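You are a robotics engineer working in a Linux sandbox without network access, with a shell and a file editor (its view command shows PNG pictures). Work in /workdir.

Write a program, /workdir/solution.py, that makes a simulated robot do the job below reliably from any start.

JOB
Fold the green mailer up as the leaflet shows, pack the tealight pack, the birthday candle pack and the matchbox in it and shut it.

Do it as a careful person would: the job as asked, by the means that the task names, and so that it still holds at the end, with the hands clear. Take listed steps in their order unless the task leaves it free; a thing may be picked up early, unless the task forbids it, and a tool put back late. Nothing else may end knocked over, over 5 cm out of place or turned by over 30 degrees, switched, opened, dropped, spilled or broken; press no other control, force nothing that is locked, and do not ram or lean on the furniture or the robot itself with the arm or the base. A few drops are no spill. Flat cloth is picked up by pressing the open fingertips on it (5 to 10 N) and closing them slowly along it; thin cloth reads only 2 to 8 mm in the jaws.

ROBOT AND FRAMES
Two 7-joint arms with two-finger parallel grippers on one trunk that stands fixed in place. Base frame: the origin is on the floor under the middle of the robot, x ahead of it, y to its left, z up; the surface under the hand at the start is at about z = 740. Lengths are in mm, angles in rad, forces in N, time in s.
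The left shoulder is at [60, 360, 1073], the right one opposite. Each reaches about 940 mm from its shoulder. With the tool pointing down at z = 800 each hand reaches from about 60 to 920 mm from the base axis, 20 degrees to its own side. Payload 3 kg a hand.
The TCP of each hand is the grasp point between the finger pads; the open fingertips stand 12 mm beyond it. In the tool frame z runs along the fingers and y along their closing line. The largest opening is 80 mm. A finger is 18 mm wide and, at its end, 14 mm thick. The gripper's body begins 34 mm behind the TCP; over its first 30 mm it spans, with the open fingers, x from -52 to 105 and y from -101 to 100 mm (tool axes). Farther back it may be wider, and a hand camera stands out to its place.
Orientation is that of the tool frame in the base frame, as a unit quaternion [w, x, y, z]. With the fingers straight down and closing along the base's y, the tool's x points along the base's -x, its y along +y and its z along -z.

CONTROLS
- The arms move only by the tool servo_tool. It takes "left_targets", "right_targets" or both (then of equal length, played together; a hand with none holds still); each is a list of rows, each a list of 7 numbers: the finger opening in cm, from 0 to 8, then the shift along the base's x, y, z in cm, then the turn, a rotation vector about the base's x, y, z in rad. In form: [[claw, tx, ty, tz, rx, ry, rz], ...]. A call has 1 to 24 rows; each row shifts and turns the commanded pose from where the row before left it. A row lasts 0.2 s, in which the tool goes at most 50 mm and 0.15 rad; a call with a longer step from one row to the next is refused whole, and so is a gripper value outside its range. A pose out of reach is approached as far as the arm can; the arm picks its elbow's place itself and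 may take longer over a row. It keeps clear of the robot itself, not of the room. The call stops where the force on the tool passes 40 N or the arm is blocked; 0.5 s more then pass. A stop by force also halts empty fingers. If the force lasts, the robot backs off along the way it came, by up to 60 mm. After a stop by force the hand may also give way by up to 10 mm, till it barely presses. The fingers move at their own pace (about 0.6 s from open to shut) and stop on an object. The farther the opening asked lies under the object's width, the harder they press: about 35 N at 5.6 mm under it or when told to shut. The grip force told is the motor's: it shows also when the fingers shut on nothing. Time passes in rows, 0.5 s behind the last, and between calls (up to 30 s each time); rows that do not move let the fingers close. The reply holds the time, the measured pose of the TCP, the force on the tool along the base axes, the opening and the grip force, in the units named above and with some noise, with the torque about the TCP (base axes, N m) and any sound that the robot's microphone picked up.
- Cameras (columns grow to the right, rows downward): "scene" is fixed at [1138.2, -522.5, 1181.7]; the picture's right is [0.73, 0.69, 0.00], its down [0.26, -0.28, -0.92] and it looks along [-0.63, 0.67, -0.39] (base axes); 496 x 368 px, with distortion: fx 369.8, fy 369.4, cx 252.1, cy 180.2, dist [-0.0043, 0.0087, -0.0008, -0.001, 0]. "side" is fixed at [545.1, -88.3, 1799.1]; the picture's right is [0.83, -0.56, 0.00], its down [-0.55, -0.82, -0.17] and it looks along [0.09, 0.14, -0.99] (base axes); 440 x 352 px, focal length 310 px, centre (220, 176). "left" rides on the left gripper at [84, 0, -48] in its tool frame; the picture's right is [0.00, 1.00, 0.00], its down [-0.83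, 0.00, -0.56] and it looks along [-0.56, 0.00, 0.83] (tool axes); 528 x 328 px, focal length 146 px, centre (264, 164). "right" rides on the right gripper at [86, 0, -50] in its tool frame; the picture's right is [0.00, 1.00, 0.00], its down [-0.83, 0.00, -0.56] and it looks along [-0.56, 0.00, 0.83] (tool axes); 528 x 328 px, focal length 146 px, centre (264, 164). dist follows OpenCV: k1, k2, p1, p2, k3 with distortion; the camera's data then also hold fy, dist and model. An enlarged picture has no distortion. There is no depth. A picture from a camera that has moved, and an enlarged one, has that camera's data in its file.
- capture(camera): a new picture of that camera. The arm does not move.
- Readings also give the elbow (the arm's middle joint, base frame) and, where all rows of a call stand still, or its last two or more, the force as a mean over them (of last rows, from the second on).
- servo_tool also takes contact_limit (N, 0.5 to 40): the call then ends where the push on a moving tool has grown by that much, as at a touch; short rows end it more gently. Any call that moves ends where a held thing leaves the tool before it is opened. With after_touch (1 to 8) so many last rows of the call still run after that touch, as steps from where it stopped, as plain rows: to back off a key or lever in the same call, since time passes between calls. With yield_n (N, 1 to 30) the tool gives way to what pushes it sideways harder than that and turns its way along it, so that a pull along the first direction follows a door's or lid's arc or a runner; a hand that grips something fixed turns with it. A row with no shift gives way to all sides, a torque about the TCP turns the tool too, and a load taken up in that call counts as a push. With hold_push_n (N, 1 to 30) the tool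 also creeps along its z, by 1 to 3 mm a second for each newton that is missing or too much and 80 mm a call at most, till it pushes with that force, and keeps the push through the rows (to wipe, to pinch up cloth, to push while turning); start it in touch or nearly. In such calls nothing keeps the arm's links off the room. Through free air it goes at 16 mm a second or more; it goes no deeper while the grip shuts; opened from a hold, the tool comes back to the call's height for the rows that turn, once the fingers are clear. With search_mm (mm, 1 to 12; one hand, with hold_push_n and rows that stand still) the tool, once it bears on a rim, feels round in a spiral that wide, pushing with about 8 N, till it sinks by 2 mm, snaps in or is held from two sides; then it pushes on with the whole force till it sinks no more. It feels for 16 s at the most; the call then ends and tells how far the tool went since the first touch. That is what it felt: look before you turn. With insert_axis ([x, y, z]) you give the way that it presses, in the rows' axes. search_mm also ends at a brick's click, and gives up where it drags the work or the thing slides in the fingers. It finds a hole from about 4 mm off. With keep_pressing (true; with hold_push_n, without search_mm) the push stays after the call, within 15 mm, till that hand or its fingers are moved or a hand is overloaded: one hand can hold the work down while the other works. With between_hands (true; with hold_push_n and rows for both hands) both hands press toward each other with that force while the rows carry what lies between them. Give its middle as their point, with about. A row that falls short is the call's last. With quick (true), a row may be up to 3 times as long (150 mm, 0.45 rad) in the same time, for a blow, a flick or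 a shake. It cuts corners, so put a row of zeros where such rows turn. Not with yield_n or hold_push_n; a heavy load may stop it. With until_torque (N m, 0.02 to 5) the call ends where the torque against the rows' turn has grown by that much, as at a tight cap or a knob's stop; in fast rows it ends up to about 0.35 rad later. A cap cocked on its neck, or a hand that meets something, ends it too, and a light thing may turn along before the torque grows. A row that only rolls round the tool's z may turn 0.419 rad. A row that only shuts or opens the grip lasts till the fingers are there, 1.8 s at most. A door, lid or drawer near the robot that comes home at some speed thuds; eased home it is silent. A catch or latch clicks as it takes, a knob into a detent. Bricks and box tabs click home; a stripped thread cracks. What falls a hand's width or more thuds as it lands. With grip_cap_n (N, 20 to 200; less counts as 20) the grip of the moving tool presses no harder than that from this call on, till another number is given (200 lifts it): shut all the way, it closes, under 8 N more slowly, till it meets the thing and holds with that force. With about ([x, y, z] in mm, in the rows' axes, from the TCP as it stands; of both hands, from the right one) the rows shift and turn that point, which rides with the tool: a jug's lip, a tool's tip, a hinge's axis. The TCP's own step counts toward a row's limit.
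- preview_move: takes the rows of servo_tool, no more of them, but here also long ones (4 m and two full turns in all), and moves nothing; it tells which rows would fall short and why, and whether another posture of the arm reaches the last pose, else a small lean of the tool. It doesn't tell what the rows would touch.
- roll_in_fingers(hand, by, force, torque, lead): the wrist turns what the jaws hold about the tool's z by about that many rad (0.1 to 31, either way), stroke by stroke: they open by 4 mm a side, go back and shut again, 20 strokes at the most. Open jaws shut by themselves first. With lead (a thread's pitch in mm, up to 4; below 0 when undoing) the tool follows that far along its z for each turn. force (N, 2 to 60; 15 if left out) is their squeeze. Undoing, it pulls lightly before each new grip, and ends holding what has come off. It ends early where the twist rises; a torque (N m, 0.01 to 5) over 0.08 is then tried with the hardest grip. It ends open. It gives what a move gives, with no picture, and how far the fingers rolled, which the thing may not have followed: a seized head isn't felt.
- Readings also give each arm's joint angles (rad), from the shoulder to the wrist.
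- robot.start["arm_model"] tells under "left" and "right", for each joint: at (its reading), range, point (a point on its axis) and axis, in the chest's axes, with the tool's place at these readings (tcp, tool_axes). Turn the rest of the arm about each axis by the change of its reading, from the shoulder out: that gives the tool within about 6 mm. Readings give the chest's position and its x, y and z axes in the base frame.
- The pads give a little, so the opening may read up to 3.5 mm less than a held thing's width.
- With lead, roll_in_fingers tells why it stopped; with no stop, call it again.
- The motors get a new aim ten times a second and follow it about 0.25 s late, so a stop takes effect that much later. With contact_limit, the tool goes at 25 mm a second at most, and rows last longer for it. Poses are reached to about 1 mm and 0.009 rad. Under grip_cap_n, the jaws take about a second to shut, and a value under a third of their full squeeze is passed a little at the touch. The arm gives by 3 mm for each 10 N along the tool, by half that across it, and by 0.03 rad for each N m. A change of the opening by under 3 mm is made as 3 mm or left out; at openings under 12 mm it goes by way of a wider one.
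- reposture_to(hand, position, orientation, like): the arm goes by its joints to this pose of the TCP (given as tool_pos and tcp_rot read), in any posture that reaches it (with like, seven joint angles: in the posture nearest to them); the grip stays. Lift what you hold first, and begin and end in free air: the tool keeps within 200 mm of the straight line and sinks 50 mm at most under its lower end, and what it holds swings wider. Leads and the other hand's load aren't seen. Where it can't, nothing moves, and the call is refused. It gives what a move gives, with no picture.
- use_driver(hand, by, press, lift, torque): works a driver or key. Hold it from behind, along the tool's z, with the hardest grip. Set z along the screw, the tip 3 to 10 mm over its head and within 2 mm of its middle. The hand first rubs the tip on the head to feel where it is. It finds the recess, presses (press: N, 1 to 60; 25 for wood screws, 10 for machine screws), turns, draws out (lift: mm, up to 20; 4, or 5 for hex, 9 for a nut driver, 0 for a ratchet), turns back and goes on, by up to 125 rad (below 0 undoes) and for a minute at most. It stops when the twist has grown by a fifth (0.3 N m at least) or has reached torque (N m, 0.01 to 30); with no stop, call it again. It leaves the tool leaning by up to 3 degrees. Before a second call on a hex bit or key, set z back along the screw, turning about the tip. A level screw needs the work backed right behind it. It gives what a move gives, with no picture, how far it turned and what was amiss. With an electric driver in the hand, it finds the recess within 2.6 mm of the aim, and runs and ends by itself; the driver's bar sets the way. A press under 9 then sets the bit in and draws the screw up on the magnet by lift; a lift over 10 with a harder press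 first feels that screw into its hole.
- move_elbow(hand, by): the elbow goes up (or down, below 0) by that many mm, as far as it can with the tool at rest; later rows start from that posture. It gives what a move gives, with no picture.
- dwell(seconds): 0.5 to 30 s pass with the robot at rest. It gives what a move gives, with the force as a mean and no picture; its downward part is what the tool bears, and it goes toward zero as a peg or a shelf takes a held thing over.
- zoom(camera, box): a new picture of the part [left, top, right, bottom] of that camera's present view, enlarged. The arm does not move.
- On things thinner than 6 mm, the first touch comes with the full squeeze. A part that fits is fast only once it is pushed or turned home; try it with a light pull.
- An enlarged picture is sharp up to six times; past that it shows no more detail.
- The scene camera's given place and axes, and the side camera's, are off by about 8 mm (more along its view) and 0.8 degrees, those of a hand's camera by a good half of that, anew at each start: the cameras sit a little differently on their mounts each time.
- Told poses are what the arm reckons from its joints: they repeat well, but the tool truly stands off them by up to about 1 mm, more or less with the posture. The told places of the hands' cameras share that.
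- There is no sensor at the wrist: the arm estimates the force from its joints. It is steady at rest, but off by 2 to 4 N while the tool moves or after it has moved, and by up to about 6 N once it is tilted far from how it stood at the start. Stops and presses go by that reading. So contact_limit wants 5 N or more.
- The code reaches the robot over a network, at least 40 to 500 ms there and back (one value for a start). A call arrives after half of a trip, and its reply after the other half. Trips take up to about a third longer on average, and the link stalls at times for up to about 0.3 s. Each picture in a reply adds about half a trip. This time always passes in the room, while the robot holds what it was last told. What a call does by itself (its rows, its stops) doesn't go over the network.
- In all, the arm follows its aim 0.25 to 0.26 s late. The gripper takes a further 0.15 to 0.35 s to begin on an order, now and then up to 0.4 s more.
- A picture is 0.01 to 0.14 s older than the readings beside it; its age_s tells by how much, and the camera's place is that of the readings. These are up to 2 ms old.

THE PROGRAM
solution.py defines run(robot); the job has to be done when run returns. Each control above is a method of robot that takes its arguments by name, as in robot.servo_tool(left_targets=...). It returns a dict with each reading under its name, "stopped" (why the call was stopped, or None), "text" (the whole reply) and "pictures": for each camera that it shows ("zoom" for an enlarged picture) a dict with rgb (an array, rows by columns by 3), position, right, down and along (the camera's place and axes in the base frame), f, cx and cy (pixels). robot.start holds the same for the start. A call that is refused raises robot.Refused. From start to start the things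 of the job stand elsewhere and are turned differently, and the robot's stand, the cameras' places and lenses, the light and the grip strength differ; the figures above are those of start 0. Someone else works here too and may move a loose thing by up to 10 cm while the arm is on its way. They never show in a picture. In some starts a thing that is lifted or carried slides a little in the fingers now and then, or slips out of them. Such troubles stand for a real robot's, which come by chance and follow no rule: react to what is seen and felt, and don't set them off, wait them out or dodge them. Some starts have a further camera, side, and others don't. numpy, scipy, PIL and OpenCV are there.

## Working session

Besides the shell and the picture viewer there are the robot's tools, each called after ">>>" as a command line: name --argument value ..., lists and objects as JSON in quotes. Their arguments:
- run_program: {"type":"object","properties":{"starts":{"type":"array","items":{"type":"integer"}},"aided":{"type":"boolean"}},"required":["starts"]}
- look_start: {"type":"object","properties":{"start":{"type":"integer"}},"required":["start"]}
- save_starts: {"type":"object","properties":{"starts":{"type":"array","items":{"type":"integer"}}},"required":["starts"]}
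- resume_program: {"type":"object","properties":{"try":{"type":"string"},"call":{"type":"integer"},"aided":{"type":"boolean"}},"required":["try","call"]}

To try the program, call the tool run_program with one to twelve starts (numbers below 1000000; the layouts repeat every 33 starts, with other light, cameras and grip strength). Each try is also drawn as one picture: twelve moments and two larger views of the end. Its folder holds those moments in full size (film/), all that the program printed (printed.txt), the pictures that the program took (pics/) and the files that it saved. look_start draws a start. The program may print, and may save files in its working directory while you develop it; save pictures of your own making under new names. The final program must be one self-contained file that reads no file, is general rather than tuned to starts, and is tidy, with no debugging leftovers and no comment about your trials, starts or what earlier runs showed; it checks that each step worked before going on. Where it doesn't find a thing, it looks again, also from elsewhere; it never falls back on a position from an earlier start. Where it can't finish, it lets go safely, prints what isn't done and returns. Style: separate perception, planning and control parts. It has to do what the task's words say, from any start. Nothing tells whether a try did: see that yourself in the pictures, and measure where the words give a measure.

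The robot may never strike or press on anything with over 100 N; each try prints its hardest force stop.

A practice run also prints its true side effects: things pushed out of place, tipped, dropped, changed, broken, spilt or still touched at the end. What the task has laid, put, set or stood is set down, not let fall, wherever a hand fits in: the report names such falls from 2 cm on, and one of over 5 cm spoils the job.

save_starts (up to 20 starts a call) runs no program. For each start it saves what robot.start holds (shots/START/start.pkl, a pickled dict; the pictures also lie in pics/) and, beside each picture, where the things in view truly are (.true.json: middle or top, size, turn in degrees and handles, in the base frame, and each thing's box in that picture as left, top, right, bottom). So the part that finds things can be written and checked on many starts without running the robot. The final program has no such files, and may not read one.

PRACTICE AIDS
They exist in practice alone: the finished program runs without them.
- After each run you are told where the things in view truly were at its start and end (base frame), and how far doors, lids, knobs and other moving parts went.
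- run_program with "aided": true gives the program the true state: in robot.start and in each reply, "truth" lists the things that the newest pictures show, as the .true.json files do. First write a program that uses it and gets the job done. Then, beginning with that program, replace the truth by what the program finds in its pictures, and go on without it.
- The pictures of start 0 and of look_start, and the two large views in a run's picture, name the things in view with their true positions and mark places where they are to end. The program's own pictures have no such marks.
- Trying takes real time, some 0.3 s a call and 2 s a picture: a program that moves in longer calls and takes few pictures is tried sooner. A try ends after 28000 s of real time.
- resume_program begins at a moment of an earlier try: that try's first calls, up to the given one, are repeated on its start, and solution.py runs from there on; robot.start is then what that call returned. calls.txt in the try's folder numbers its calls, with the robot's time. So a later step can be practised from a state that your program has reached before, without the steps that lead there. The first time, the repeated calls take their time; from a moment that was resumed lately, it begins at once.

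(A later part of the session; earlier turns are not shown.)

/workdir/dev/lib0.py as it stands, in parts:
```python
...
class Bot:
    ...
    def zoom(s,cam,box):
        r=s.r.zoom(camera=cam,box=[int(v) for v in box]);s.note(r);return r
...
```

```bash
cd /workdir && cut -c1-110 runs/098_start9/steps.txt | tail -6; awk -F'[# ]' '$2>=626' runs/098_start9/trace.txt | sed 's/ ser//' | cut -c1-200 | head -8; grep -E "^ *(62[6-9]|63[0-4])\b" runs/098_start9/calls.txt | cut -c1-260; echo; cut -c1-110 runs/098_start13/steps.txt | head -8;  awk -F'[# ]' '$2>=172 && $2<=180' runs/098_start13/trace.txt | sed 's/ ser//' | cut -c1-200; cat src/e_planner.py
```

```text
#441 move candle r1.0 a[-0.  0.] ok0.78 e-0,1,0 p-4,1,0
#468 pack candle r0.8 a[2. 1.] c[1. 0.] ok0.68 e-0,1,0 IN -25,2,3,89 true [-25.1   1.7  11. ]
#513 move tealight l1.0 a[ 0. -0.] ok0.71 e-1,2,0 p-1,1,1
#544 >pack tealight r1.1 ok0.79 e-0,-1,-0 at 510,238,-62
#568 pack tealight l1.0 a[-0.  0.] c[1. 0.] ok0.63 e0,-1,0 IN 23,5,20,88 true [22.2  5.1 12. ]
#613 >pack matchbox r1.1
#626 >pack matchbox lid=-10 t-=87 i-=92 w-=85 @-59.4,-13.3,23.9,z1 r(-0,-71,54.8)w39.5 f(0,-1,-1)
#627 >pack matchbox lid=-10 t-=87 i-=92 w-=85 @-46.4,-42.1,23.2,z26 r(0,-71,99.5)w39.5 f(0,-0,-1)
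#628 >pack matchbox lid=-12 t-=87 i-=92 w-=84 @-12.7,-72.3,11.9,z232
#633 >pack matchbox rep lid=-7 t-=87 i-=92 w-=84 @-103.8,-149.8,-43.2,z2 thud, thud
#634 >pack matchbox rep w-=84 @-103.6,-149.9,-43.1,z0
#635 >pack matchbox rep w-=84 @-103.6,-149.9,-43.1,z0
#636 >pack matchbox rep lid=-8 t-=87 i-=92 w-=84 @-103.8,-149.8,-43.2,z0
#639 >pack matchbox rep lid=-8 t-=87 i-=92 w-=84 @-103.8,-149.8,-43.1,z0
626 884.1 s servo_tool
627 885.3 s servo_tool
628 886.9 s servo_tool
629 887.0 s zoom
630 887.2 s zoom
631 887.3 s zoom
632 887.5 s zoom
633 890.6 s reposture_to
634 893.4 s reposture_to

survey p-1,2,1 p-0,2,1 p-1,1,1
#45 front r1.0 ok0.81 e1,0,0 F=86 fe+=-0/-10 fe-=-9
#82 >a wing r1.0 ok0.93 e0,1,-0 at 509,210,-74 fe+=-1/-10
#106 a wing l0.7 ok0.92 e1,1,0 w-=61
#133 back l0.9 ok0.82 e1,1,0 B=80 lid=-9/-12 w-=47
#166 >backE+ r1.1 ok0.72 e1,1,0 at 559,61,-86
#188 backE+ r1.0 ok0.80 e0,1,0 be+=79
#215 frontE+ r1.1 ok0.80 e0,1,-0 fe+=77
#175 >backE+ F=86 B=81 lid=-12 fe+=-10 be+=-5 fe-=-10 @0.3,-1.0,-0.0,z0 r(30,-64,53.9)w39.9 f(-1,-0,1)
#176 >backE+ F=86 B=80 lid=-12 fe+=-10 be+=-5 fe-=-10 @0.3,-1.0,-0.0,z1 r(30,-64,53.9)w2.6 f(-1,0,1)
#177 >backE+ slid F=85 B=78 lid=-12 fe+=-10 be+=-5 fe-=-10 @148.3,-2.2,-13.6,z1 r(162,-71,54.0)w2.6 f(1,0,-0) thud
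#178 >backE+ F=85 B=78 lid=-12 fe+=-10 be+=-5 fe-=-10 @148.0,-2.5,-14.0,z0 r(162,-71,54.1)w39.9 f(0,1,-0)
#179 >backE+ F=85 B=78 lid=-12 fe+=-10 be+=-5 fe-=-10 w-=46 @148.0,-2.5,-14.0,z0 r(161,-74,99.3)w39.9 f(0,0,-1)
#180 >backE+ F=85 B=78 lid=-12 fe+=-10 be+=-5 fe-=-10 w-=46 @147.9,-2.5,-14.0,z0
# --------------------------------------------------------- planning: the arms

PASSING_GAP = 45.0
JOINT_STRIDE = np.array([0.9, 0.9, 1.2, 0.9, 1.6, 1.4, 2.8])
SIDESTEPS = np.array([(0.35, -0.1, 0, 0, 0, 0, 0), (-0.35, -0.1, 0, 0, 0, 0, 0), (0, -0.5, 0, 0, 0, 0, 0)])
Plan = namedtuple("Plan", "script hands postures score route")
Room = namedtuple("Room", "table obstacles")


class Planner:
    """Chooses among the variants of a step, and finds the hands, postures and routes for it."""

    def __init__(self, arms):
        self.arms = arms
        self.parks = {hand: self.park_postures(hand) for hand in HANDS}
        self.refused = {hand: [] for hand in HANDS}

    def park_postures(self, hand):
        arm = self.arms[hand]
        outward = -arm.sign * arm.axis[0][2]
        return [np.array([outward * swing, lean, 0, elbow, 0, math.pi - elbow - lean, -0.8])
                for swing, lean, elbow in ((0.35, -0.6, 2.2), (0.0, -0.9, 2.2), (0.9, -0.4, 2.0))]

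    def tracks(self, hand, path, card, obstacles):
        """The joint paths on which this arm can follow the poses, best first, with their scores."""
        arm, other = self.arms[hand], self.arms[other_hand(hand)]
        q = arm.postures(path[len(path) // 2])
        for pose in path[len(path) // 2::-1]:
            if len(q):
                q, reached = arm.solve(q, pose, 4)
                q = q[reached]
        history = np.zeros((len(q), 0, 7))
        for pose in path:
            if len(q):
                q, reached = arm.solve(q, pose, 4)
                keep = reached & (arm.freedom(q) > 0.06)
                q, history = q[keep], np.concatenate([history, q[:, None]], 1)[keep]
        if not len(q):
            return None
        balls = arm.balls(history[:, ::2].reshape(-1, 7)).reshape(len(q), -1, len(arm.link), 3)
        links = (arm.link >= 2) & (arm.link < 6)
        covers = np.concatenate([balls[:, :, links], np.zeros(balls[:, :, links, :1].shape) + arm.radius[links, None]], 3)
        room = np.minimum.reduce([
            (covers[..., 2] - covers[..., 3]).min((1, 2)) - TABLE_Z - 20,
            arm.own_gap(balls).min(1) + 15,
            gap(balls, arm.radius, other.centre[other.link == 0], other.radius[other.link == 0]).min(1) - 38,
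            clearance(covers, card).min((1, 2)) + 10,
            clearance(covers, obstacles).min((1, 2))])
        speed = np.abs(np.diff(history, axis=1)).max((1, 2))
        score = np.minimum.reduce([arm.freedom(history).min(1) / 0.3, room / 30, (0.9 - speed) / 0.5])
        order = np.argsort(-score)[:12]
        return history[order], balls[order], score[order]

    def assess(self, script, frame, room, hands, now):
        """The best plan for a script with this hand for each role, or None."""
        card, found = spatial.cKDTree(apply(frame, script.card)), {}
        for role, path in script.paths.items():
            found[role] = self.tracks(hands[role], [pose.under(frame) for pose in path], card, room.obstacles)
            if found[role] is None:
                return None
        roles = list(found)
        score = found[roles[0]][2]
        effort = [np.abs(found[role][0][:, 0] - now[hands[role]]).max(1) + np.abs(found[role][0][:, 0, 2]) for role in roles]
        if len(roles) == 2:
            a, b = (found[role] for role in roles)
            arm_a, arm_b = (self.arms[hands[role]] for role in roles)
            apart = np.array([self.arms_gap(arm_a, one, arm_b, b[1]).min(1) for one in a[1]])
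            score = np.minimum(np.minimum(score[:, None], b[2]), (apart - 10) / 30)
            effort = [effort[0][:, None] + effort[1]]
        merit = np.minimum(score, 1.0) + 0.05 * np.minimum(score, 2.0) - 0.015 * effort[0]
        best = np.unravel_index(np.argmax(merit), merit.shape)
        postures = {hands[role]: found[role][0][i] for role, i in zip(roles, best)}
        return Plan(script, hands, postures, float(merit[best]) - script.penalty, None)

    @staticmethod
    def arms_gap(arm_a, balls_a, arm_b, balls_b):
        """Least distance of the arms; the scripts themselves keep the two grippers apart."""
        links_a, links_b = arm_a.link < 6, arm_b.link < 6
        return np.minimum(gap(balls_a[..., links_a, :], arm_a.radius[links_a], balls_b, arm_b.radius),
                          gap(balls_a, arm_a.radius, balls_b[..., links_b, :], arm_b.radius[links_b]))

    @staticmethod
    def fits(script, frame, room):
        """Whether the hands keep off all that they should, and the table bears what they press."""
        balls = np.c_[apply(frame, script.balls[:, :3]), script.balls[:, 3]]
        return (clearance(balls, room.obstacles).min() > 2 and script.misses_card
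                and inside(room.table, apply(frame, script.pressed)).min() > 8)

    def choose(self, scripts, frame, room, now, enough=0.9):
        """The best plan among the scripts and both ways of sharing the roles, or None."""
        best = None
        for script in scripts:
            if not self.fits(script, frame, room):
                continue
            plans = [self.assess(script, frame, room, dict(zip(("work", "hold"), order)), now) for order in (HANDS, HANDS[::-1])]
            for plan in sorted(filter(None, plans), key=lambda plan: -plan.score):
                if plan.score > (best.score if best else 0.0):
                    route = self.route(now, self.first_postures(plan.postures, now))
                    best = best if route is None else plan._replace(route=route)
            if best and best.score > enough:
                break
        return best

    def hop(self, hand, origin, target, other_q):
        """Postures that lead from one to another over all that is on the table and past the other arm, or None."""
        arm, other = self.arms[hand], self.arms[other_hand(hand)]
        moving = arm.link >= 3

        def heights(balls):
            return (balls[:, moving, 2] - arm.radius[moving]).min(1) - TABLE_Z

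        if np.abs(target - origin).max() < 0.02:
            return []
        fewest = math.ceil((np.abs(target - origin) / JOINT_STRIDE).max()) + 1
        for count in (fewest, fewest + 1, fewest + 4):
            stops = np.linspace(origin, target, count)
            for _ in range(4):
                stops[1:-1, 3] -= np.maximum(CRUISE + 20 - heights(arm.balls(stops))[1:-1], 0) / 450
            balls = arm.balls(np.vstack([np.linspace(a, b, 8) for a, b in zip(stops, stops[1:])]))
            checks = ((heights(balls), CRUISE - 25), (arm.own_gap(balls), 0),
                      (gap(balls, arm.radius, other.balls(other_q), other.radius), PASSING_GAP))
            free = [values.min() > min(wanted, values[0] - 3, values[-1] - 3) for values, wanted in checks]
            if free[0]:
                taken = all(np.abs(stops[1:] - q).max(1).min() > 0.15 for q in self.refused[hand])
                return list(stops[1:]) if all(free) and taken and arm.freedom(stops[1:]).min() > 0.02 else None
        return None

    def route(self, now, goal):
        """Joint moves, one arm at a time, from the postures now to the goal's, or None."""
        stops = {hand: [now[hand], goal[hand]] + self.parks[hand] for hand in HANDS}
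        route = self.search(stops)
        if route is None:
            route = self.search({hand: stops[hand] + [q + d for q in stops[hand][:2] for d in SIDESTEPS] for hand in HANDS})
        return route

    def search(self, stops):
        """A way through each arm's stops, from the first to the second."""
        ways = {(0, 0): []}
        queue = [(0, 0)]
        for state in queue:
            if (1, 1) in ways:
                return ways[1, 1]
            for k, hand in enumerate(HANDS):
                other_q = stops[HANDS[1 - k]][state[1 - k]]
                for i, q in enumerate(stops[hand]):
                    after = (i, state[1]) if k == 0 else (state[0], i)
                    if after in ways or not self.apart(hand, q, other_q, after == (1, 1)):
                        continue
                    hop = self.hop(hand, stops[hand][state[k]], q, other_q)
                    if hop is not None:
                        ways[after] = ways[state] + [(hand, q) for q in hop]
                        queue.append(after)
        return None

    def apart(self, hand, q, other_q, planned):
        arm, other = self.arms[hand], self.arms[other_hand(hand)]
        return planned or gap(arm.balls(q), arm.radius, other.balls(other_q), other.radius)[0] > PASSING_GAP

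    def first_postures(self, postures, now):
        """Where both arms begin, for joint paths of one or both; an arm without a part rests out of the way."""
        goal = {hand: path[0] for hand, path in postures.items()}
        for hand, busy in (HANDS, HANDS[::-1]):
            if hand not in postures:
                arm, balls = self.arms[hand], self.arms[busy].balls(postures[busy])
                choices = [now[hand]] + self.parks[hand]
                gaps = [gap(balls, self.arms[busy].radius, arm.balls(q), arm.radius).min() for q in choices]
                goal[hand] = choices[int(np.argmax(np.minimum(gaps, 80)))]
        return goal

    def vantage(self, hand, target, bearing, tilt, now):
        """A route to where this hand's camera looks down on a target, or None."""
        arm = self.arms[hand]
        R = leaning(downward(bearing + 180), bearing + 180, tilt)
        pose = cruising(Pose(np.zeros(3), R, 80.0)).moved(UP * 15)
        back = (pose.p[2] + 50) * math.tan(math.radians(22 + tilt)) - 84
        q = arm.postures(pose.moved((*target[:2], TABLE_Z) - heading(bearing) * back))
        q = q[(arm.freedom(q) > 0.15) & (arm.own_gap(arm.balls(q)) > 0)]
        if not len(q):
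            return None
        q = q[np.argmin(np.abs(q - now[hand]).max(1) + np.abs(q[:, 2]))]
        return self.route(now, self.first_postures({hand: q[None]}, now))
```

```bash
cd /workdir && awk -F'[# ]' '$2>=617 && $2<=626' runs/098_start9/trace.txt | sed 's/ ser//; s/t-=87 i-=92//' | cut -c1-150; cat src/b_arm.py | sed -n 1,60p; cat dev/off.py | head -40
```

```text
#617 >pack matchbox lid=-11 t-=88 w-=85 @-0.7,0.2,-0.1,z0
#618 >pack matchbox lid=-11 t-=88 i-=92 w-=85 @-0.7,0.2,-0.1,z0 r(31,-58,100.0)w39.9 f(0,-0,-1)
#623 >pack matchbox lid=-11 t-=88 i-=92 w-=85 @-0.7,0.2,-0.1,z0 r(30,-58,54.9)w39.9 f(-0,0,-0)
#624 >pack matchbox lid=-11 t-=88 i-=92 w-=85 @-0.6,0.4,0.2,z1 r(30,-58,54.8)w2.4 f(-1,2,-0)
#625 >pack matchbox slid lid=-11  w-=85 @-52.2,-29.6,23.9,z1 r(-0,-71,54.8)w2.5 f(0,-0,-1)
#626 >pack matchbox lid=-10  w-=85 @-59.4,-13.3,23.9,z1 r(-0,-71,54.8)w39.5 f(0,-1,-1)
# ---------------------------------------------------------- model of an arm

TIP, PALM, FINGER = 12.0, 34.0, 14.0
HAND_BALLS = np.array(
    [(0, y, z, r) for y in (-76, -38, 0, 38, 76) for z, r in ((-56, 27), (-80, 31))]
    + [(-34, 0, -52, 22), (-34, 0, -70, 22), (94, 0, -62, 22), (58, 0, -80, 22), (0, 0, -125, 48), (0, 0, -165, 48)], float)
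FINGER_ROOM = [(0, y, -16, 20) for y in (-45, 0, 45)]


def hand_balls(pose):
    """Balls (x, y, z, radius) that cover a hand with its fingers."""
    fingers = [(0, side * (pose.w / 2 + y), z, r) for side in (1, -1) for y, z, r in ((7, 2, 11), (8, -12, 12), (15, -26, 15))]
    balls = np.vstack([HAND_BALLS, fingers])
    return np.c_[apply(rigid(pose.R, pose.p), balls[:, :3]), balls[:, 3]]


class Arm:
    """Kinematics of one arm, for many postures at once, and balls that cover it."""

    def __init__(self, start, hand):
        model = start["arm_model"][hand]
        chest = rigid(np.array(start["chest axes"], float).T, start["chest position"])
        self.rest = np.array(model["at"], float)
        self.low, self.high = np.array(model["range"], float).T
        self.point = apply(chest, model["point"])
        self.axis = np.array([unit(chest[:3, :3] @ a) for a in model["axis"]])
        axes = Rotation.from_matrix(np.array(model["tool_axes"], float).T).as_matrix()
        self.tool = chest @ rigid(axes, model["tcp"])
        self.cross = np.array([np.cross(np.eye(3), a) for a in self.axis])
        self.sign = 1 if hand == "right" else -1
        balls = self.cover()
        self.link = np.array([b[0] for b in balls])
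        self.centre = np.array([b[1] for b in balls])
        self.radius = np.array([b[2] for b in balls], float)

    def cover(self):
        shoulder, elbow, wrist = self.point[1], self.point[3], self.point[5]
        fore = self.axis[4] * np.sign(self.axis[4] @ (wrist - elbow))
        side, across = self.axis[5] * self.sign, np.cross(fore, self.axis[5])
        z = self.tool[:3, 2]
        flange = self.tool[:3, 3] - 207 * z
        balls = [(0, shoulder - UP * t, 85) for t in (0, 120, 240)]
        balls += [(2, shoulder + unit(self.point[2] - shoulder) * t, 70) for t in (100, 200, 280)]
        balls += [(3, elbow + self.axis[3] * t, 66) for t in (-55, 0, 55)]
        balls += [(4, wrist - fore * t + side * y, r) for t, y, r in (
            (330, 0, 60), (280, 0, 60), (230, 0, 60), (180, 25, 58), (135, 58, 50), (90, 85, 42), (55, 92, 40), (0, 55, 56))]
        balls += [(4, wrist + 20 * d + 100 * side, 35) for d in (fore, -fore, across, -across)]
        balls += [(5, wrist + unit(flange - wrist) * t + side * y, 56) for t, y in ((0, 5), (0, -35), (44, -25))]
        balls += [(5, flange + z * t, 50) for t in (-38, 0)]
        fittings = [(-46, -46 * self.sign, -122, 32), (0, 60 * self.sign, -112, 18), (0, 90 * self.sign, -112, 18)]
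        return balls + [(6, apply(self.tool, b[:3]), b[3]) for b in fittings + list(HAND_BALLS) + FINGER_ROOM]

    def links(self, q):
        d = (np.atleast_2d(q) - self.rest)[:, :, None, None]
        steps = np.zeros(d.shape[:2] + (4, 4))
        steps[..., :3, :3] = np.eye(3) + np.sin(d) * self.cross + (1 - np.cos(d)) * (self.cross @ self.cross)
        steps[..., :3, 3] = self.point - np.einsum("njab,jb->nja", steps[..., :3, :3], self.point)
        steps[..., 3, 3] = 1
        for j in range(1, 7):
            steps[:, j] = steps[:, j - 1] @ steps[:, j]
# offline tools
import glob,pickle,json,time
for _f in sorted(glob.glob('/workdir/src/[a-g]_*.py')): exec(compile(open(_f).read(),_f,'exec'))
np.set_printoptions(precision=1,suppress=True,linewidth=200)
rot=turn
_g=open('/workdir/dev/geo.py').read();exec(_g[:_g.index('# panel:')]);exec(_g[_g.index('def draw'):])
def start(s): return pickle.load(open(f'/workdir/shots/{s}/start.pkl','rb'))
def things(s):
    T={}
    for c in('scene','side'): T.update({t['name']:t for t in json.load(open(f'/workdir/shots/{s}/pics/000_{c}.true.json'))['things']})
    return T
def tframe(s):
    m=things(s)['green mailer'];return on_table(*m['centre'][:2],m['yaw'])
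def HB(P):
    B=hand_boxes(max(P.w,0));S=np.diag([1.,-1,1])
    for k in('nose','plug'): c,A,h=B[k];B[k+'2']=(S@c,S@A@S,h)
    return place(B,P.R,P.p)
FINE={n:at_height(np.vstack([along_outline(p.outline,3),within_outline(p.outline,5)]),1.5) for n,p in PANELS.items()}
def cardgap(P,folds,skip=()):
    A=HB(P);best={}
    for n,T in panel_frames(folds).items():
        pts=apply(T,FINE[n])
        for k,b in A.items():
            if k in skip: continue
            d=sd(b,pts).min()-1.5
            if d<best.get(n,(1e9,))[0]: best[n]=(round(float(d),1),k)
    return sorted([(v[0],n,v[1]) for n,v in best.items()])[:3]
def check(script):
    S=script.paths;low=min(lowest(HB(P)) for path in S.values() for P in path)
    hh=min(clear(HB(a),HB(b)) for a,b in list(zip(S['work'],S['hold']))[::2]) if 'hold' in S else None
    print('lowest',low,'hands',hh)
def survey(make,starts=range(20)):
    out=[];t=time.time()
    for s in starts:
        st=start(s);pl=Planner(st);now={h:np.array(st[h+'_joint angles']) for h in HANDS};sc=make()
        p=pl.choose(sc,tframe(s),now)
        out.append('%d:%s'%(s,'-' if p is None else '%d%s%.1f'%(sc.index(p.script),p.hands['work'][0],p.score)))
    print(' '.join(out),'%.1fs each'%((time.time()-t)/len(out)))
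def explain(pl,p,frame):
    card=apply(frame,p.script.card_points());B={}
```

```bash
cd /workdir && cut -c1-100 runs/098_start10/steps.txt | head -18; f(){ awk -F'[# ]' -v a=$2 -v b=$3 '$2>=a && $2<=b' runs/098_start$1/trace.txt | sed 's/ ser//; s/ [fb]e[+-]=[-0-9]*//g; s/stopped in //' | cut -c1-190; }; f 10 489 494; f 10 559 563; echo; f 14 98 101; f 14 158 161
```

```text
survey p-0,2,0 p-1,3,-0 p1,3,1
#57 a wing r1.0 ok0.92 e-0,1,-0 w-=63
#84 >front l1.0 ok0.88 e-1,1,-0 at 532,211,-73
#115 front r1.0 ok0.82 e-1,1,-0 F=75/86 fe+=-3/-10 fe-=0/-10
#152 back l0.9 ok0.71 e-1,0,0 F=74/86 B=75 lid=-5 fe-=1/-10 w-=38/46
#185 >backE- r1.1 ok0.81 e-0,1,0 at 510,180,-97 fe-=-0/-10
#205 backE- l0.9 ok0.77 e-1,1,-0 fe-=-8 be-=76 w-=58/61
#234 frontE- l1.0 ok0.83 e-1,1,0 F=82 fe-=77
#258 raise- l0.4 ok0.62 e1,0,0 fe-=77/83 o-=48 t-=17/0 i-=14/36
#294 roll- l1.0 ok0.67 e-0,0,0 B=62 fe-=76/81 be-=74/76 o-=48 t-=20/7 i-=47/63
#324 roll- l1.0 ok0.68 e1,-0,-0 B=91 fe-=90 be-=90 o-=90 t-=90/87 i-=90/92 w-=61/97
#378 >backE+ r1.1 ok0.59 e-0,1,0 at 508,270,-86 w-=61/97
#400 backE+ r1.0 ok0.66 e0,1,-0 be+=80 w-=68/98
#427 frontE+ r1.0 ok0.60 e-0,0,-0 fe+=78/89 w-=93/98 p-7,14,-20
#461 >raise+ r1.1 ok0.70 e0,1,0 at 512,180,-98 fe+=78/89
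#483 raise+ r1.0 ok0.70 e-0,0,0 o+=-1 t+=3/1 i+=-0
#507 raise+ r1.0 ok0.63 e1,1,-0 fe+=78/89 o+=47 t+=22/-0 i+=9/36 p1,2,-0
#551 roll+ r1.0 ok0.65 e0,0,0 fe+=78 be+=81 o+=45 t+=22/-0 i+=16/36
#492 raise+ lid=-9 t-=93 i-=86 w-=97 @6.7,2.3,0.1,z0 l(-77,-51,83.5)w40.0 f(-4,0,5) r(283,0,38.0)w79.9 f(-1,1,-1) row 7 (left hand): the force on the tool passed i
#493 raise+ lid=-9 t-=93 i-=86 w-=97 @7.1,2.4,-0.0,z0 l(-77,-50,83.5)w40.1 f(-5,2,8) r(282,-0,38.2)w79.9 f(-0,1,-1) row 2 (left hand): the force on the tool changed 
#494 raise+ lid=-9 t-=93 i-=86 w-=97 @7.3,5.0,-0.5,z0 l(-76,-51,84.3)w47.8 f(-3,1,4) r(282,0,38.2)w79.9 f(-0,1,-1)
#561 roll+ B=88 o+=47 i+=36 t-=93 i-=86 w-=97 @8.6,1.7,0.2,z1 l(-76,-47,84.4)w40.1 f(-4,2,6) r(233,-0,66.0)w59.8 f(0,-2,-1) row 7 (left hand): the force on the tool passed i
#562 roll+ B=88 o+=47 i+=36 t-=93 i-=86 w-=97 @8.6,1.5,0.2,z0 l(-76,-46,84.4)w40.1 f(-5,3,6) r(233,-1,66.0)w59.8 f(-0,-1,-0) row 2 (left hand): the force on the tool changed 
#563 roll+ B=88 o+=47 i+=36 t-=93 i-=86 w-=97 @9.1,3.8,-0.3,z0 l(-76,-47,85.1)w47.9 f(-6,1,4) r(233,-0,65.9)w59.8 f(-0,-1,-1)

#99 >a wing F=87 @-0.2,0.7,-0.1,z1 r(30,-62,55.1)w40.0 f(-1,1,0)
#100 >a wing F=86 @-0.2,0.7,-0.1,z1 r(30,-62,55.4)w2.5 f(0,-0,-0) row 1 (right hand): the force on the tool passed 
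#101 >a wing F=86 @0.2,1.6,0.0,z1 r(30,-61,55.5)w2.5 f(1,-2,4)
#158 back upright F=77 B=82 lid=-13 w-=37 @0.2,0.1,0.9,z1 l(-110,70,146.5)w2.9 f(-1,8,1) r(31,-18,16.7)w80.0 f(2,-3,14)
#159 back upright F=77 B=107 lid=-18 w-=31 @-0.1,-0.2,1.2,z0 l(-112,18,140.0)w2.9 f(-2,10,5) r(30,-18,16.4)w80.0 f(1,-3,13)
#160 back F=77 B=99 lid=-9 w-=30 @1.5,-9.3,1.0,z1 l(-112,19,141.9)w2.8 f(3,6,8) r(31,-17,17.0)w80.0 f(0,1,1) row 3 (right hand): the force on the tool passed 
#161 back F=77 B=102 lid=-13 w-=30 @1.5,-9.7,0.8,z1 l(-111,17,141.4)w2.9 f(-1,5,19) r(31,-19,18.0)w80.0 f(1,1,-2)
```

```bash
cd /workdir && cat > solution.py <<'E'
import numpy as np
from PIL import Image
def run(robot):
    def T(r):
        m=[t for t in r['truth'] if t['name']=='green mailer']
        print(r['right_width'],r['right_finger_force'],r['right_ft_force'],r['right_tool_pos'],m and (m[0]['centre'],m[0]['yaw']))
    T(robot.start)
    r=robot.servo_tool(right_targets=[[4,0,0,0,0,0,0]]*4);T(r)
    a=robot.capture(camera='right')['pictures']['right']['rgb']
    z=robot.zoom(camera='right',box=[176,150,352,260])['pictures']['zoom']['rgb']
    Image.fromarray(np.vstack([a,z])).save('stuck.png')
    r=robot.servo_tool(right_targets=[[7,0,0,0,0,0,0]]*4);T(r)
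    r=robot.servo_tool(right_targets=[[7,0,0,1,0,0,0]]*2);T(r)
E
f(){ awk -F'[# ]' -v a=$2 -v b=$3 '$2>=a && $2<=b' runs/098_start$1/trace.txt | sed 's/ ser//; s/ [fb]e[+-]=[-0-9]*//g; s/stopped in //' | cut -c1-170; }; f 10 483 488; f 10 91 104; f 10 306 314
```

```text
#484 raise+ rep lid=-9 t-=87 i-=92 w-=97 @1.3,0.2,-0.2,z0
#485 raise+ rep lid=-9 t-=87 i-=92 w-=97 @1.3,0.2,-0.2,z0
#486 raise+ rep lid=-9 t-=87 i-=92 w-=97 @1.3,0.2,-0.2,z0
#487 raise+ lid=-9 t-=87 i-=92 w-=97 @1.3,0.2,-0.2,z0
#488 raise+ lid=-9 t-=87 i-=92 w-=97 @1.1,0.1,-0.3,z0 l(-109,-52,115.2)w40.0 f(-3,0,2) r(282,-0,38.4)w79.9 f(-1,1,-0)
#91 >front w-=63 @-0.5,-1.4,-0.1,z1
#92 >front w-=63 @-0.5,-1.4,-0.1,z1 l(-101,183,77.5)w40.0 f(-1,-1,0)
#97 >front w-=63 @-0.4,-1.3,-0.0,z1 l(-88,199,37.7)w40.0 f(-2,-2,1)
#98 >front w-=73 @0.3,-2.1,-0.2,z4 l(-88,199,38.3)w2.7 f(-1,-1,6)
#99 >front slid w-=72 @70.8,10.7,-42.6,z1 l(140,218,39.1)w2.7 f(-5,-1,5)
#100 >front slid w-=72 @75.9,30.4,-87.3,z1 l(272,129,39.2)w2.7 f(-3,3,4)
#101 >front slid w-=72 @68.2,39.4,-106.0,z1 l(285,70,39.4)w2.7 f(-0,4,6)
#102 >front w-=63 @68.2,39.4,-106.0,z1 l(284,68,39.4)w39.8 f(-0,3,1)
#103 >front w-=63 @68.2,39.5,-106.0,z1 l(273,86,77.2)w39.8 f(-0,-1,0)
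#104 >front w-=63 @68.2,39.5,-106.0,z1 l(272,86,177.6)w39.8 f(-1,1,2)
#306 roll- B=62 w+=-2 o-=93 t-=13 i-=75 w-=60 @-2.6,-25.6,-6.1,z0 l(-103,1,66.9)w60.2 f(-8,1,6) r(129,61,37.4)w0.0 f(5,2,4)
#307 roll- backed B=62 w+=-4 t-=11 i-=82 w-=60 @-4.2,-27.1,-6.4,z1 l(-74,-0,64.5)w60.5 f(-9,0,2) r(128,59,36.1)w0.0 f(3,1,2)
#308 roll- over B=64 w+=-4 t-=17 i-=110 w-=60 @-1.6,-27.2,-5.3,z0 l(-67,1,55.4)w44.2 f(-1,-11,33) r(127,59,36.5)w0.0 f(2,1,1)
#309 roll- closing B=64 t-=18 i-=111 w-=60 @-9.1,-24.9,-4.3,z0 l(-76,3,54.7)w42.7 f(13,-2,30) r(127,59,36.3)w0.0 f(-0,1,1)
#310 roll- B=64 t-=18 i-=111 w-=60 @-10.4,-24.8,-4.3,z0 l(-78,3,54.4)w42.3 f(13,-5,36) r(127,59,36.3)w0.0 f(0,1,1)
#311 roll- F=84 B=64 t-=18 i-=110 @-17.9,-24.7,-4.6,z0 l(-82,3,51.1)w49.5 f(5,-2,25) r(127,59,36.0)w0.0 f(-0,1,0)
#312 roll- B=63 o-=78 t-=10 i-=83 w-=60 @-17.7,-28.0,-4.3,z0 l(-86,-0,96.5)w48.8 f(0,1,0) r(127,59,35.9)w0.0 f(-0,1,1)
#313 roll- F=84 B=63 lid=-10 w-=60 @-19.5,-26.7,-5.4,z1 r(127,59,35.4)w0.0 f(0,-0,0)
#314 roll- F=84 B=62 lid=-10 w+=-2 w-=60 @-26.8,-31.8,-10.4,z8 r(127,59,36.4)w29.9 f(-0,0,0)
```

>>> resume_program --try "runs/098_start9" --call 625 --aided true

```text
start 9: the program ran to its end; ended at 887 s after 5 calls; force stops 0; side effects: parcel front is still touched; picture: runs/099_start9/film.png
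truly, at the start (base frame, mm): green mailer middle [520.0, 238.0, 741.0], turned -32.0 degrees; tealight pack middle [802.0, 17.0, 749.0], turned 26.0 degrees; green mailer inside top [522.0, 242.0, 743.0], turned -32.0 degrees; birthday candle pack middle [851.0, -93.0, 748.0], turned -78.0 degrees; matchbox middle [765.0, 203.0, 748.0], turned 138.0 degrees; green mailer left back ear middle [473.0, 373.0, 741.0], turned to 0.0 degrees (shut 90.0, open 0.0); green mailer right front ear middle [567.0, 103.0, 741.0], turned to -0.0 degrees (shut 90.0, open 0.0); green mailer left outer wall middle [417.0, 302.0, 741.0], turned to -0.0 degrees (shut 90.0, open 0.0); green mailer back wall middle [568.0, 316.0, 741.0], turned to -0.0 degrees (shut 90.0, open 0.0); green mailer left wall top middle [387.0, 321.0, 741.0], turned to 0.0 degrees (shut 90.0, open 0.0); green mailer left lid wing middle [530.0, 446.0, 741.0], turned to 0.0 degrees (shut 90.0, open 0.0); green mailer left inner wall middle [357.0, 339.0, 741.0], turned to 0.0 degrees (shut 90.0, open 0.0); green mailer lid middle [615.0, 393.0, 741.0], turned to -0.0 degrees (shut 90.0, open 0.0); green mailer left front ear middle [378.0, 220.0, 741.0], turned to -0.0 degrees (shut 90.0, open 0.0); green mailer front wall middle [472.0, 161.0, 741.0], turned to 0.0 degrees (shut 90.0, open 0.0); green mailer right back ear middle [662.0, 257.0, 741.0], turned to 0.0 degrees (shut 90.0, open 0.0)
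truly, at the end (base frame, mm): green mailer middle [474.0, 288.0, 752.0], turned -38.0 degrees; tealight pack middle [496.0, 278.0, 762.0], turned 50.0 degrees; green mailer inside top [477.0, 291.0, 753.0], turned -38.0 degrees; birthday candle pack middle [455.0, 305.0, 762.0], turned -129.0 degrees; matchbox middle [765.0, 203.0, 748.0], turned 138.0 degrees; green mailer front wall middle [442.0, 247.0, 794.0], turned to 91.0 degrees (shut 90.0, open 0.0); green mailer right front ear middle [524.0, 214.0, 788.0], turned to 89.5 degrees (shut 90.0, open 0.0); green mailer right inner wall middle [541.0, 242.0, 784.0], turned to 90.1 degrees (shut 90.0, open 0.0); green mailer right wall top middle [548.0, 243.0, 816.0], turned to 89.2 degrees (shut 90.0, open 0.0); green mailer right outer wall middle [547.0, 237.0, 784.0], turned to 89.6 degrees (shut 90.0, open 0.0); green mailer left front ear middle [391.0, 320.0, 788.0], turned to 89.5 degrees (shut 90.0, open 0.0); green mailer right back ear middle [564.0, 264.0, 777.0], turned to 89.5 degrees (shut 90.0, open 0.0); green mailer left inner wall middle [414.0, 343.0, 785.0], turned to 92.1 degrees (shut 90.0, open 0.0); green mailer left wall top middle [415.0, 349.0, 817.0], turned to 87.3 degrees (shut 90.0, open 0.0); green mailer left outer wall middle [408.0, 347.0, 785.0], turned to 89.6 degrees (shut 90.0, open 0.0); green mailer back wall middle [514.0, 338.0, 774.0], turned to 89.6 degrees (shut 90.0, open 0.0)
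truly, parts that move: green mailer left back ear turns from 90 (shut) to 0 (open) degrees: 0 at the start, -11.5 to 130.1 on the way, 89.5 at the end; green mailer right front ear turns from 90 (shut) to 0 (open) degrees: -0 at the start, -25.3 to 134.8 on the way, 89.5 at the end; green mailer left outer wall turns from 90 (shut) to 0 (open) degrees: -0 at the start, -0 to 90.5 on the way, 89.6 at the end; green mailer back wall turns from 90 (shut) to 0 (open) degrees: -0 at the start, -0 to 105 on the way, 89.6 at the end; green mailer left wall top turns from 90 (shut) to 0 (open) degrees: 0 at the start, -0.3 to 88.8 on the way, 87.3 at the end; green mailer left lid wing turns from 90 (shut) to 0 (open) degrees: 0 at the start, 0 to 139.2 on the way, 84.6 at the end; green mailer left inner wall turns from 90 (shut) to 0 (open) degrees: 0 at the start, 0 to 129.7 on the way, 92.1 at the end; green mailer lid turns from 90 (shut) to 0 (open) degrees: -0 at the start, -24.3 to 0.1 on the way, -10.8 at the end
2.5 26.6 [0.1, -0.2, -0.9] [448.1, 205.3, 794.7] ([460.0, 270.0, 742.0], -38.0)
39.5 0.0 [-0.5, -0.7, -1.0] [448.1, 205.2, 794.7] ([471.0, 284.0, 742.0], -38.0)
70.6 0.0 [0.1, -1.1, -0.8] [448.3, 205.2, 794.8] ([481.0, 297.0, 742.0], -38.0)
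70.6 0.4 [-0.1, -0.9, -2.4] [448.3, 204.3, 814.4] ([474.0, 288.0, 752.0], -38.0)
```

View /workdir/runs/099_start9/stuck.png

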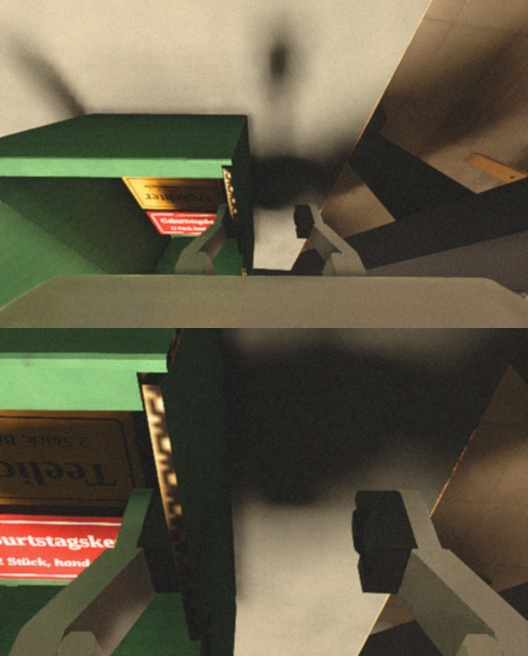

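```bash
cd /workdir && cat > solution.py <<'E'
import numpy as np
def run(robot):
    rng=np.random.default_rng(0)
    def P(r): return np.array([t for t in r['truth'] if t['name']=='green mailer'][0]['centre'])
    def S(w,n=4,d=(0,0,0),rz=0,**k): return robot.servo_tool(right_targets=[[w,*d,0,0,rz]]+[[w,0,0,0,0,0,0]]*(n-1),**k)
    p=P(robot.start)
    def stuck(w=4):
        r=S(w,5);a=P(r);r=S(7,4);b=P(r);S(4,3);return np.linalg.norm(a-b)>4
    print('first',stuck())
    for name,close in (('firm',lambda:S(0,5,grip_cap_n=200)),('staged',lambda:(S(1.2,4,grip_cap_n=200),S(0,5))[1]),('cap',lambda:S(0,7,grip_cap_n=20))):
        out=[]
        for i in range(14):
            r=close();w=r['right_width'];f=r['right_finger_force']
            s=1-2*(i%2);d=rng.uniform(.5,1.5,2)*s
            r2=robot.servo_tool(right_targets=[[0,*d,0,0,0,.14*s]]*2+[[0,*-d,0,0,0,-.14*s]]*2+[[0]*7])
            st=stuck();out.append('%.1f/%.1f'%(w,r2['right_width'])+('!' if r['stopped'] else '')+('S' if st else ''))
            if st:
                S(0,6,grip_cap_n=20);out.append('again:%s'%stuck())
        print(name,f,*out)
E
```

```text
(no output)
```

>>> resume_program --try "runs/098_start9" --call 624 --aided true

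```text
start 9: the program ran to its end; ended at 1406 s after 263 calls; force stops 0; side effects: none; picture: runs/100_start9/film.png
truly, at the start (base frame, mm): green mailer middle [520.0, 238.0, 741.0], turned -32.0 degrees; tealight pack middle [802.0, 17.0, 749.0], turned 26.0 degrees; green mailer inside top [522.0, 242.0, 743.0], turned -32.0 degrees; birthday candle pack middle [851.0, -93.0, 748.0], turned -78.0 degrees; matchbox middle [765.0, 203.0, 748.0], turned 138.0 degrees; green mailer left back ear middle [473.0, 373.0, 741.0], turned to 0.0 degrees (shut 90.0, open 0.0); green mailer right front ear middle [567.0, 103.0, 741.0], turned to -0.0 degrees (shut 90.0, open 0.0); green mailer left outer wall middle [417.0, 302.0, 741.0], turned to -0.0 degrees (shut 90.0, open 0.0); green mailer back wall middle [568.0, 316.0, 741.0], turned to -0.0 degrees (shut 90.0, open 0.0); green mailer left wall top middle [387.0, 321.0, 741.0], turned to 0.0 degrees (shut 90.0, open 0.0); green mailer left lid wing middle [530.0, 446.0, 741.0], turned to 0.0 degrees (shut 90.0, open 0.0); green mailer left inner wall middle [357.0, 339.0, 741.0], turned to 0.0 degrees (shut 90.0, open 0.0); green mailer lid middle [615.0, 393.0, 741.0], turned to -0.0 degrees (shut 90.0, open 0.0); green mailer left front ear middle [378.0, 220.0, 741.0], turned to -0.0 degrees (shut 90.0, open 0.0); green mailer front wall middle [472.0, 161.0, 741.0], turned to 0.0 degrees (shut 90.0, open 0.0); green mailer right back ear middle [662.0, 257.0, 741.0], turned to 0.0 degrees (shut 90.0, open 0.0)
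truly, at the end (base frame, mm): green mailer middle [503.0, 255.0, 741.0], turned -62.0 degrees; tealight pack middle [528.0, 230.0, 752.0], turned 23.0 degrees; green mailer inside top [507.0, 257.0, 743.0], turned -62.0 degrees; birthday candle pack middle [482.0, 295.0, 751.0], turned -138.0 degrees; matchbox middle [765.0, 203.0, 748.0], turned 138.0 degrees; green mailer right front ear middle [514.0, 165.0, 773.0], turned to 89.5 degrees (shut 90.0, open 0.0); green mailer front wall middle [451.0, 227.0, 774.0], turned to 90.3 degrees (shut 90.0, open 0.0); green mailer right wall top middle [543.0, 180.0, 807.0], turned to 86.0 degrees (shut 90.0, open 0.0); green mailer right inner wall middle [541.0, 183.0, 775.0], turned to 93.4 degrees (shut 90.0, open 0.0); green mailer right outer wall middle [545.0, 177.0, 774.0], turned to 89.6 degrees (shut 90.0, open 0.0); green mailer right back ear middle [572.0, 195.0, 773.0], turned to 89.5 degrees (shut 90.0, open 0.0); green mailer back wall middle [555.0, 283.0, 774.0], turned to 89.6 degrees (shut 90.0, open 0.0); green mailer left front ear middle [435.0, 315.0, 773.0], turned to 89.5 degrees (shut 90.0, open 0.0); green mailer left inner wall middle [465.0, 327.0, 775.0], turned to 95.1 degrees (shut 90.0, open 0.0); green mailer left wall top middle [463.0, 330.0, 807.0], turned to 84.2 degrees (shut 90.0, open 0.0); green mailer left outer wall middle [462.0, 333.0, 774.0], turned to 89.6 degrees (shut 90.0, open 0.0)
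truly, parts that move: green mailer left back ear turns from 90 (shut) to 0 (open) degrees: 0 at the start, -11.5 to 130.1 on the way, 89.5 at the end; green mailer right front ear turns from 90 (shut) to 0 (open) degrees: -0 at the start, -25.3 to 134.8 on the way, 89.5 at the end; green mailer left outer wall turns from 90 (shut) to 0 (open) degrees: -0 at the start, -0 to 90.5 on the way, 89.6 at the end; green mailer back wall turns from 90 (shut) to 0 (open) degrees: -0 at the start, -0 to 105 on the way, 89.6 at the end; green mailer left wall top turns from 90 (shut) to 0 (open) degrees: 0 at the start, -0.3 to 88.8 on the way, 84.2 at the end; green mailer left lid wing turns from 90 (shut) to 0 (open) degrees: 0 at the start, 0 to 139.2 on the way, 84.6 at the end; green mailer left inner wall turns from 90 (shut) to 0 (open) degrees: 0 at the start, 0 to 129.7 on the way, 95.1 at the end; green mailer lid turns from 90 (shut) to 0 (open) degrees: -0 at the start, -24.3 to 0.1 on the way, -10.8 at the end
first True
firm 25.7 2.7/2.7 2.7/2.7 2.4/2.4S again:False 2.4/2.5S again:False 2.5/2.5S again:False 2.5/2.7S again:False 2.7/2.7 2.7/2.7 2.4/2.4S again:False 2.7/2.7S again:False 2.4/2.4S again:False 2.7/2.7 2.7/2.7 2.5/2.7
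staged 26.6 2.9/2.9 2.9/2.9 2.9/2.9 2.9/2.9 2.7/2.7S again:False 2.7/2.7 2.7/2.7 2.5/2.7 2.7/2.7 2.7/2.7 2.7/2.7 2.7/2.7 2.7/2.7 2.5/2.7
cap 25.8 2.7/2.7 2.5/2.7 2.7/2.7 2.7/2.7 2.9/2.9 2.9/2.9 2.9/2.9 2.9/2.9 2.7/2.7 2.7/2.7 2.5/2.7S again:False 2.9/2.9 2.9/2.9 2.9/2.9
```

```bash
cd /workdir && cat > solution.py <<'E'
import numpy as np
def run(robot):
    rng=np.random.default_rng(0)
    def P(r): return np.array([t for t in r['truth'] if t['name']=='green mailer'][0]['centre'])
    def S(ws,**k): return robot.servo_tool(right_targets=[[w,0,0,0,0,0,0] for w in ws],**k)
    def stuck(r):
        a=P(r);b=P(S([4]*3));return np.linalg.norm(a-b)>8
    for name,ws in (('direct',[0]*4),('12-6-0',[1.2,1.2,.6,.6,0,0,0]),('12-6-1.5',[1.2,1.2,.6,.6,.15,.15,.15]),('8-4.5-1',[.8,.8,.45,.45,.1,.1,.1])):
        out=[];last=np.zeros(2);n=12 if name=='direct' else 36
        for i in range(n):
            d=rng.uniform(-.3,.3,2);robot.servo_tool(right_targets=[[4,*(d-last),0,0,0,0]]);last=d
            r=S(ws);w=r['right_width'];f=r['right_finger_force']
            s=1-2*(i%2);e=rng.uniform(.5,1.5,2)*s;c=ws[-1]
            r2=robot.servo_tool(right_targets=[[c,*e,0,0,0,.14*s]]+[[c,*-e,0,0,0,-.14*s]]+[[c]+[0]*6])
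            st=stuck(r2);out.append('%.0f'%(w*10)+('!' if r['stopped'] else '')+('S' if st else ''))
            if st: out.append('again:%s'%stuck(S([0]*4)))
        robot.servo_tool(right_targets=[[4,*-last,0,0,0,0]])
        print(name,f,*out)
E
```

```text
(no output)
```

>>> resume_program --try "runs/098_start9" --call 623 --aided true

```text
start 9: the program ran to its end; ended at 1922 s after 642 calls; force stops 0; side effects: none; picture: runs/101_start9/film.png
truly, at the start (base frame, mm): green mailer middle [520.0, 238.0, 741.0], turned -32.0 degrees; tealight pack middle [802.0, 17.0, 749.0], turned 26.0 degrees; green mailer inside top [522.0, 242.0, 743.0], turned -32.0 degrees; birthday candle pack middle [851.0, -93.0, 748.0], turned -78.0 degrees; matchbox middle [765.0, 203.0, 748.0], turned 138.0 degrees; green mailer left back ear middle [473.0, 373.0, 741.0], turned to 0.0 degrees (shut 90.0, open 0.0); green mailer right front ear middle [567.0, 103.0, 741.0], turned to -0.0 degrees (shut 90.0, open 0.0); green mailer left outer wall middle [417.0, 302.0, 741.0], turned to -0.0 degrees (shut 90.0, open 0.0); green mailer back wall middle [568.0, 316.0, 741.0], turned to -0.0 degrees (shut 90.0, open 0.0); green mailer left wall top middle [387.0, 321.0, 741.0], turned to 0.0 degrees (shut 90.0, open 0.0); green mailer left lid wing middle [530.0, 446.0, 741.0], turned to 0.0 degrees (shut 90.0, open 0.0); green mailer left inner wall middle [357.0, 339.0, 741.0], turned to 0.0 degrees (shut 90.0, open 0.0); green mailer lid middle [615.0, 393.0, 741.0], turned to -0.0 degrees (shut 90.0, open 0.0); green mailer left front ear middle [378.0, 220.0, 741.0], turned to -0.0 degrees (shut 90.0, open 0.0); green mailer front wall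 middle [472.0, 161.0, 741.0], turned to 0.0 degrees (shut 90.0, open 0.0); green mailer right back ear middle [662.0, 257.0, 741.0], turned to 0.0 degrees (shut 90.0, open 0.0)
truly, at the end (base frame, mm): green mailer middle [507.0, 214.0, 741.0], turned -62.0 degrees; tealight pack middle [541.0, 179.0, 752.0], turned 21.0 degrees; green mailer inside top [510.0, 216.0, 743.0], turned -62.0 degrees; birthday candle pack middle [489.0, 266.0, 751.0], turned -153.0 degrees; matchbox middle [765.0, 203.0, 748.0], turned 138.0 degrees; green mailer front wall middle [454.0, 187.0, 774.0], turned to 89.8 degrees (shut 90.0, open 0.0); green mailer right front ear middle [517.0, 124.0, 773.0], turned to 89.5 degrees (shut 90.0, open 0.0); green mailer right inner wall middle [545.0, 142.0, 776.0], turned to 98.5 degrees (shut 90.0, open 0.0); green mailer right wall top middle [546.0, 139.0, 807.0], turned to 80.8 degrees (shut 90.0, open 0.0); green mailer right outer wall middle [548.0, 136.0, 774.0], turned to 89.6 degrees (shut 90.0, open 0.0); green mailer left front ear middle [438.0, 274.0, 773.0], turned to 89.5 degrees (shut 90.0, open 0.0); green mailer left inner wall middle [469.0, 286.0, 776.0], turned to 100.0 degrees (shut 90.0, open 0.0); green mailer back wall middle [559.0, 242.0, 774.0], turned to 89.7 degrees (shut 90.0, open 0.0); green mailer left wall top middle [467.0, 289.0, 807.0], turned to 79.3 degrees (shut 90.0, open 0.0); green mailer right back ear middle [575.0, 154.0, 773.0], turned to 89.5 degrees (shut 90.0, open 0.0); green mailer left outer wall middle [465.0, 292.0, 774.0], turned to 89.7 degrees (shut 90.0, open 0.0)
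truly, parts that move: green mailer left back ear turns from 90 (shut) to 0 (open) degrees: 0 at the start, -11.5 to 130.1 on the way, 89.5 at the end; green mailer right front ear turns from 90 (shut) to 0 (open) degrees: -0 at the start, -25.3 to 134.8 on the way, 89.5 at the end; green mailer left outer wall turns from 90 (shut) to 0 (open) degrees: -0 at the start, -0 to 90.5 on the way, 89.7 at the end; green mailer back wall turns from 90 (shut) to 0 (open) degrees: -0 at the start, -0 to 105 on the way, 89.7 at the end; green mailer left wall top turns from 90 (shut) to 0 (open) degrees: 0 at the start, -0.3 to 88.8 on the way, 79.3 at the end; green mailer left lid wing turns from 90 (shut) to 0 (open) degrees: 0 at the start, 0 to 139.2 on the way, 84.6 at the end; green mailer left inner wall turns from 90 (shut) to 0 (open) degrees: 0 at the start, 0 to 129.7 on the way, 100 at the end; green mailer lid turns from 90 (shut) to 0 (open) degrees: -0 at the start, -24.3 to 0.1 on the way, -10.8 at the end
direct 25.8 25S again:True 27S again:True 27 25S again:False 27 25S again:True 27 27S again:False 24S again:True 27 27 27
12-6-0 26.1 27 25S again:True 27S again:True 27 25S again:True 27S again:True 27S again:False 27S again:True 25S again:False 27 27 25S again:True 27S again:True 27S again:False 25S again:True 27S again:True 27 27S again:False 27S again:True 27 25S again:False 27 27S again:False 27 25S again:True 27 27 25S again:True 27 24S again:False 25S again:True 27S again:False 27 27 27 25S again:True
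12-6-1.5 26.1 27S again:False 27 25S again:True 27 27S again:False 27 27S again:False 25S again:False 25S again:True 27S again:True 27 27 25S again:True 27 25S again:False 27 27 24S again:True 25S again:True 25S again:False 27S again:False 27S again:False 25S again:True 27S again:True 27S again:False 24S again:True 27 25S again:True 25S again:True 27 25S again:False 27 25S again:True 27S again:False 27 25S again:True
8-4.5-1 25.5 27S again:False 27 25S again:True 27 25S again:False 25S again:True 25S again:True 25S again:True 27 27 25S again:False 24S again:False 27S again:False 25S again:True 25S again:False 24S again:True 25S again:True 25S again:True 24S again:False 25S again:False 25S again:True 25 25S again:True 25S again:True 25 27 25S again:False 25S again:False 27 27S again:True 25S again:True 27S again:False 25S again:True 27 25S again:False 25S again:True
```

```bash
cd /workdir && cat > solution.py <<'E'
import numpy as np
def run(robot):
    rng=np.random.default_rng(0)
    def P(r): return np.array([t for t in r['truth'] if t['name']=='green mailer'][0]['centre'])
    def S(ws,**k): return robot.servo_tool(right_targets=[[w,0,0,0,0,0,0] for w in ws],**k)
    def stuck(r):
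        a=P(r);b=P(S([4]*3));return np.linalg.norm(a-b)>8
    last=np.zeros(3)
    for dz in (-1.8,-1.2,-.6,.6,1.1,1.5,0):
        out=[]
        for i in range(8):
            d=np.array([*rng.uniform(-.2,.2,2),dz+rng.uniform(-.1,.1)]);robot.servo_tool(right_targets=[[4,*(d-last),0,0,0]]);last=d
            r=S([.8,.8,.45,.45,0,0,0]);w=r['right_width']
            st=stuck(r);out.append('%.0f'%(w*10)+('S' if st else ''))
            for k in range(6):
                if not st: break
                st=stuck(S([0]*4));out[-1]+='S' if st else ''
        print(dz,*out)
E
```

```text
(no output)
```

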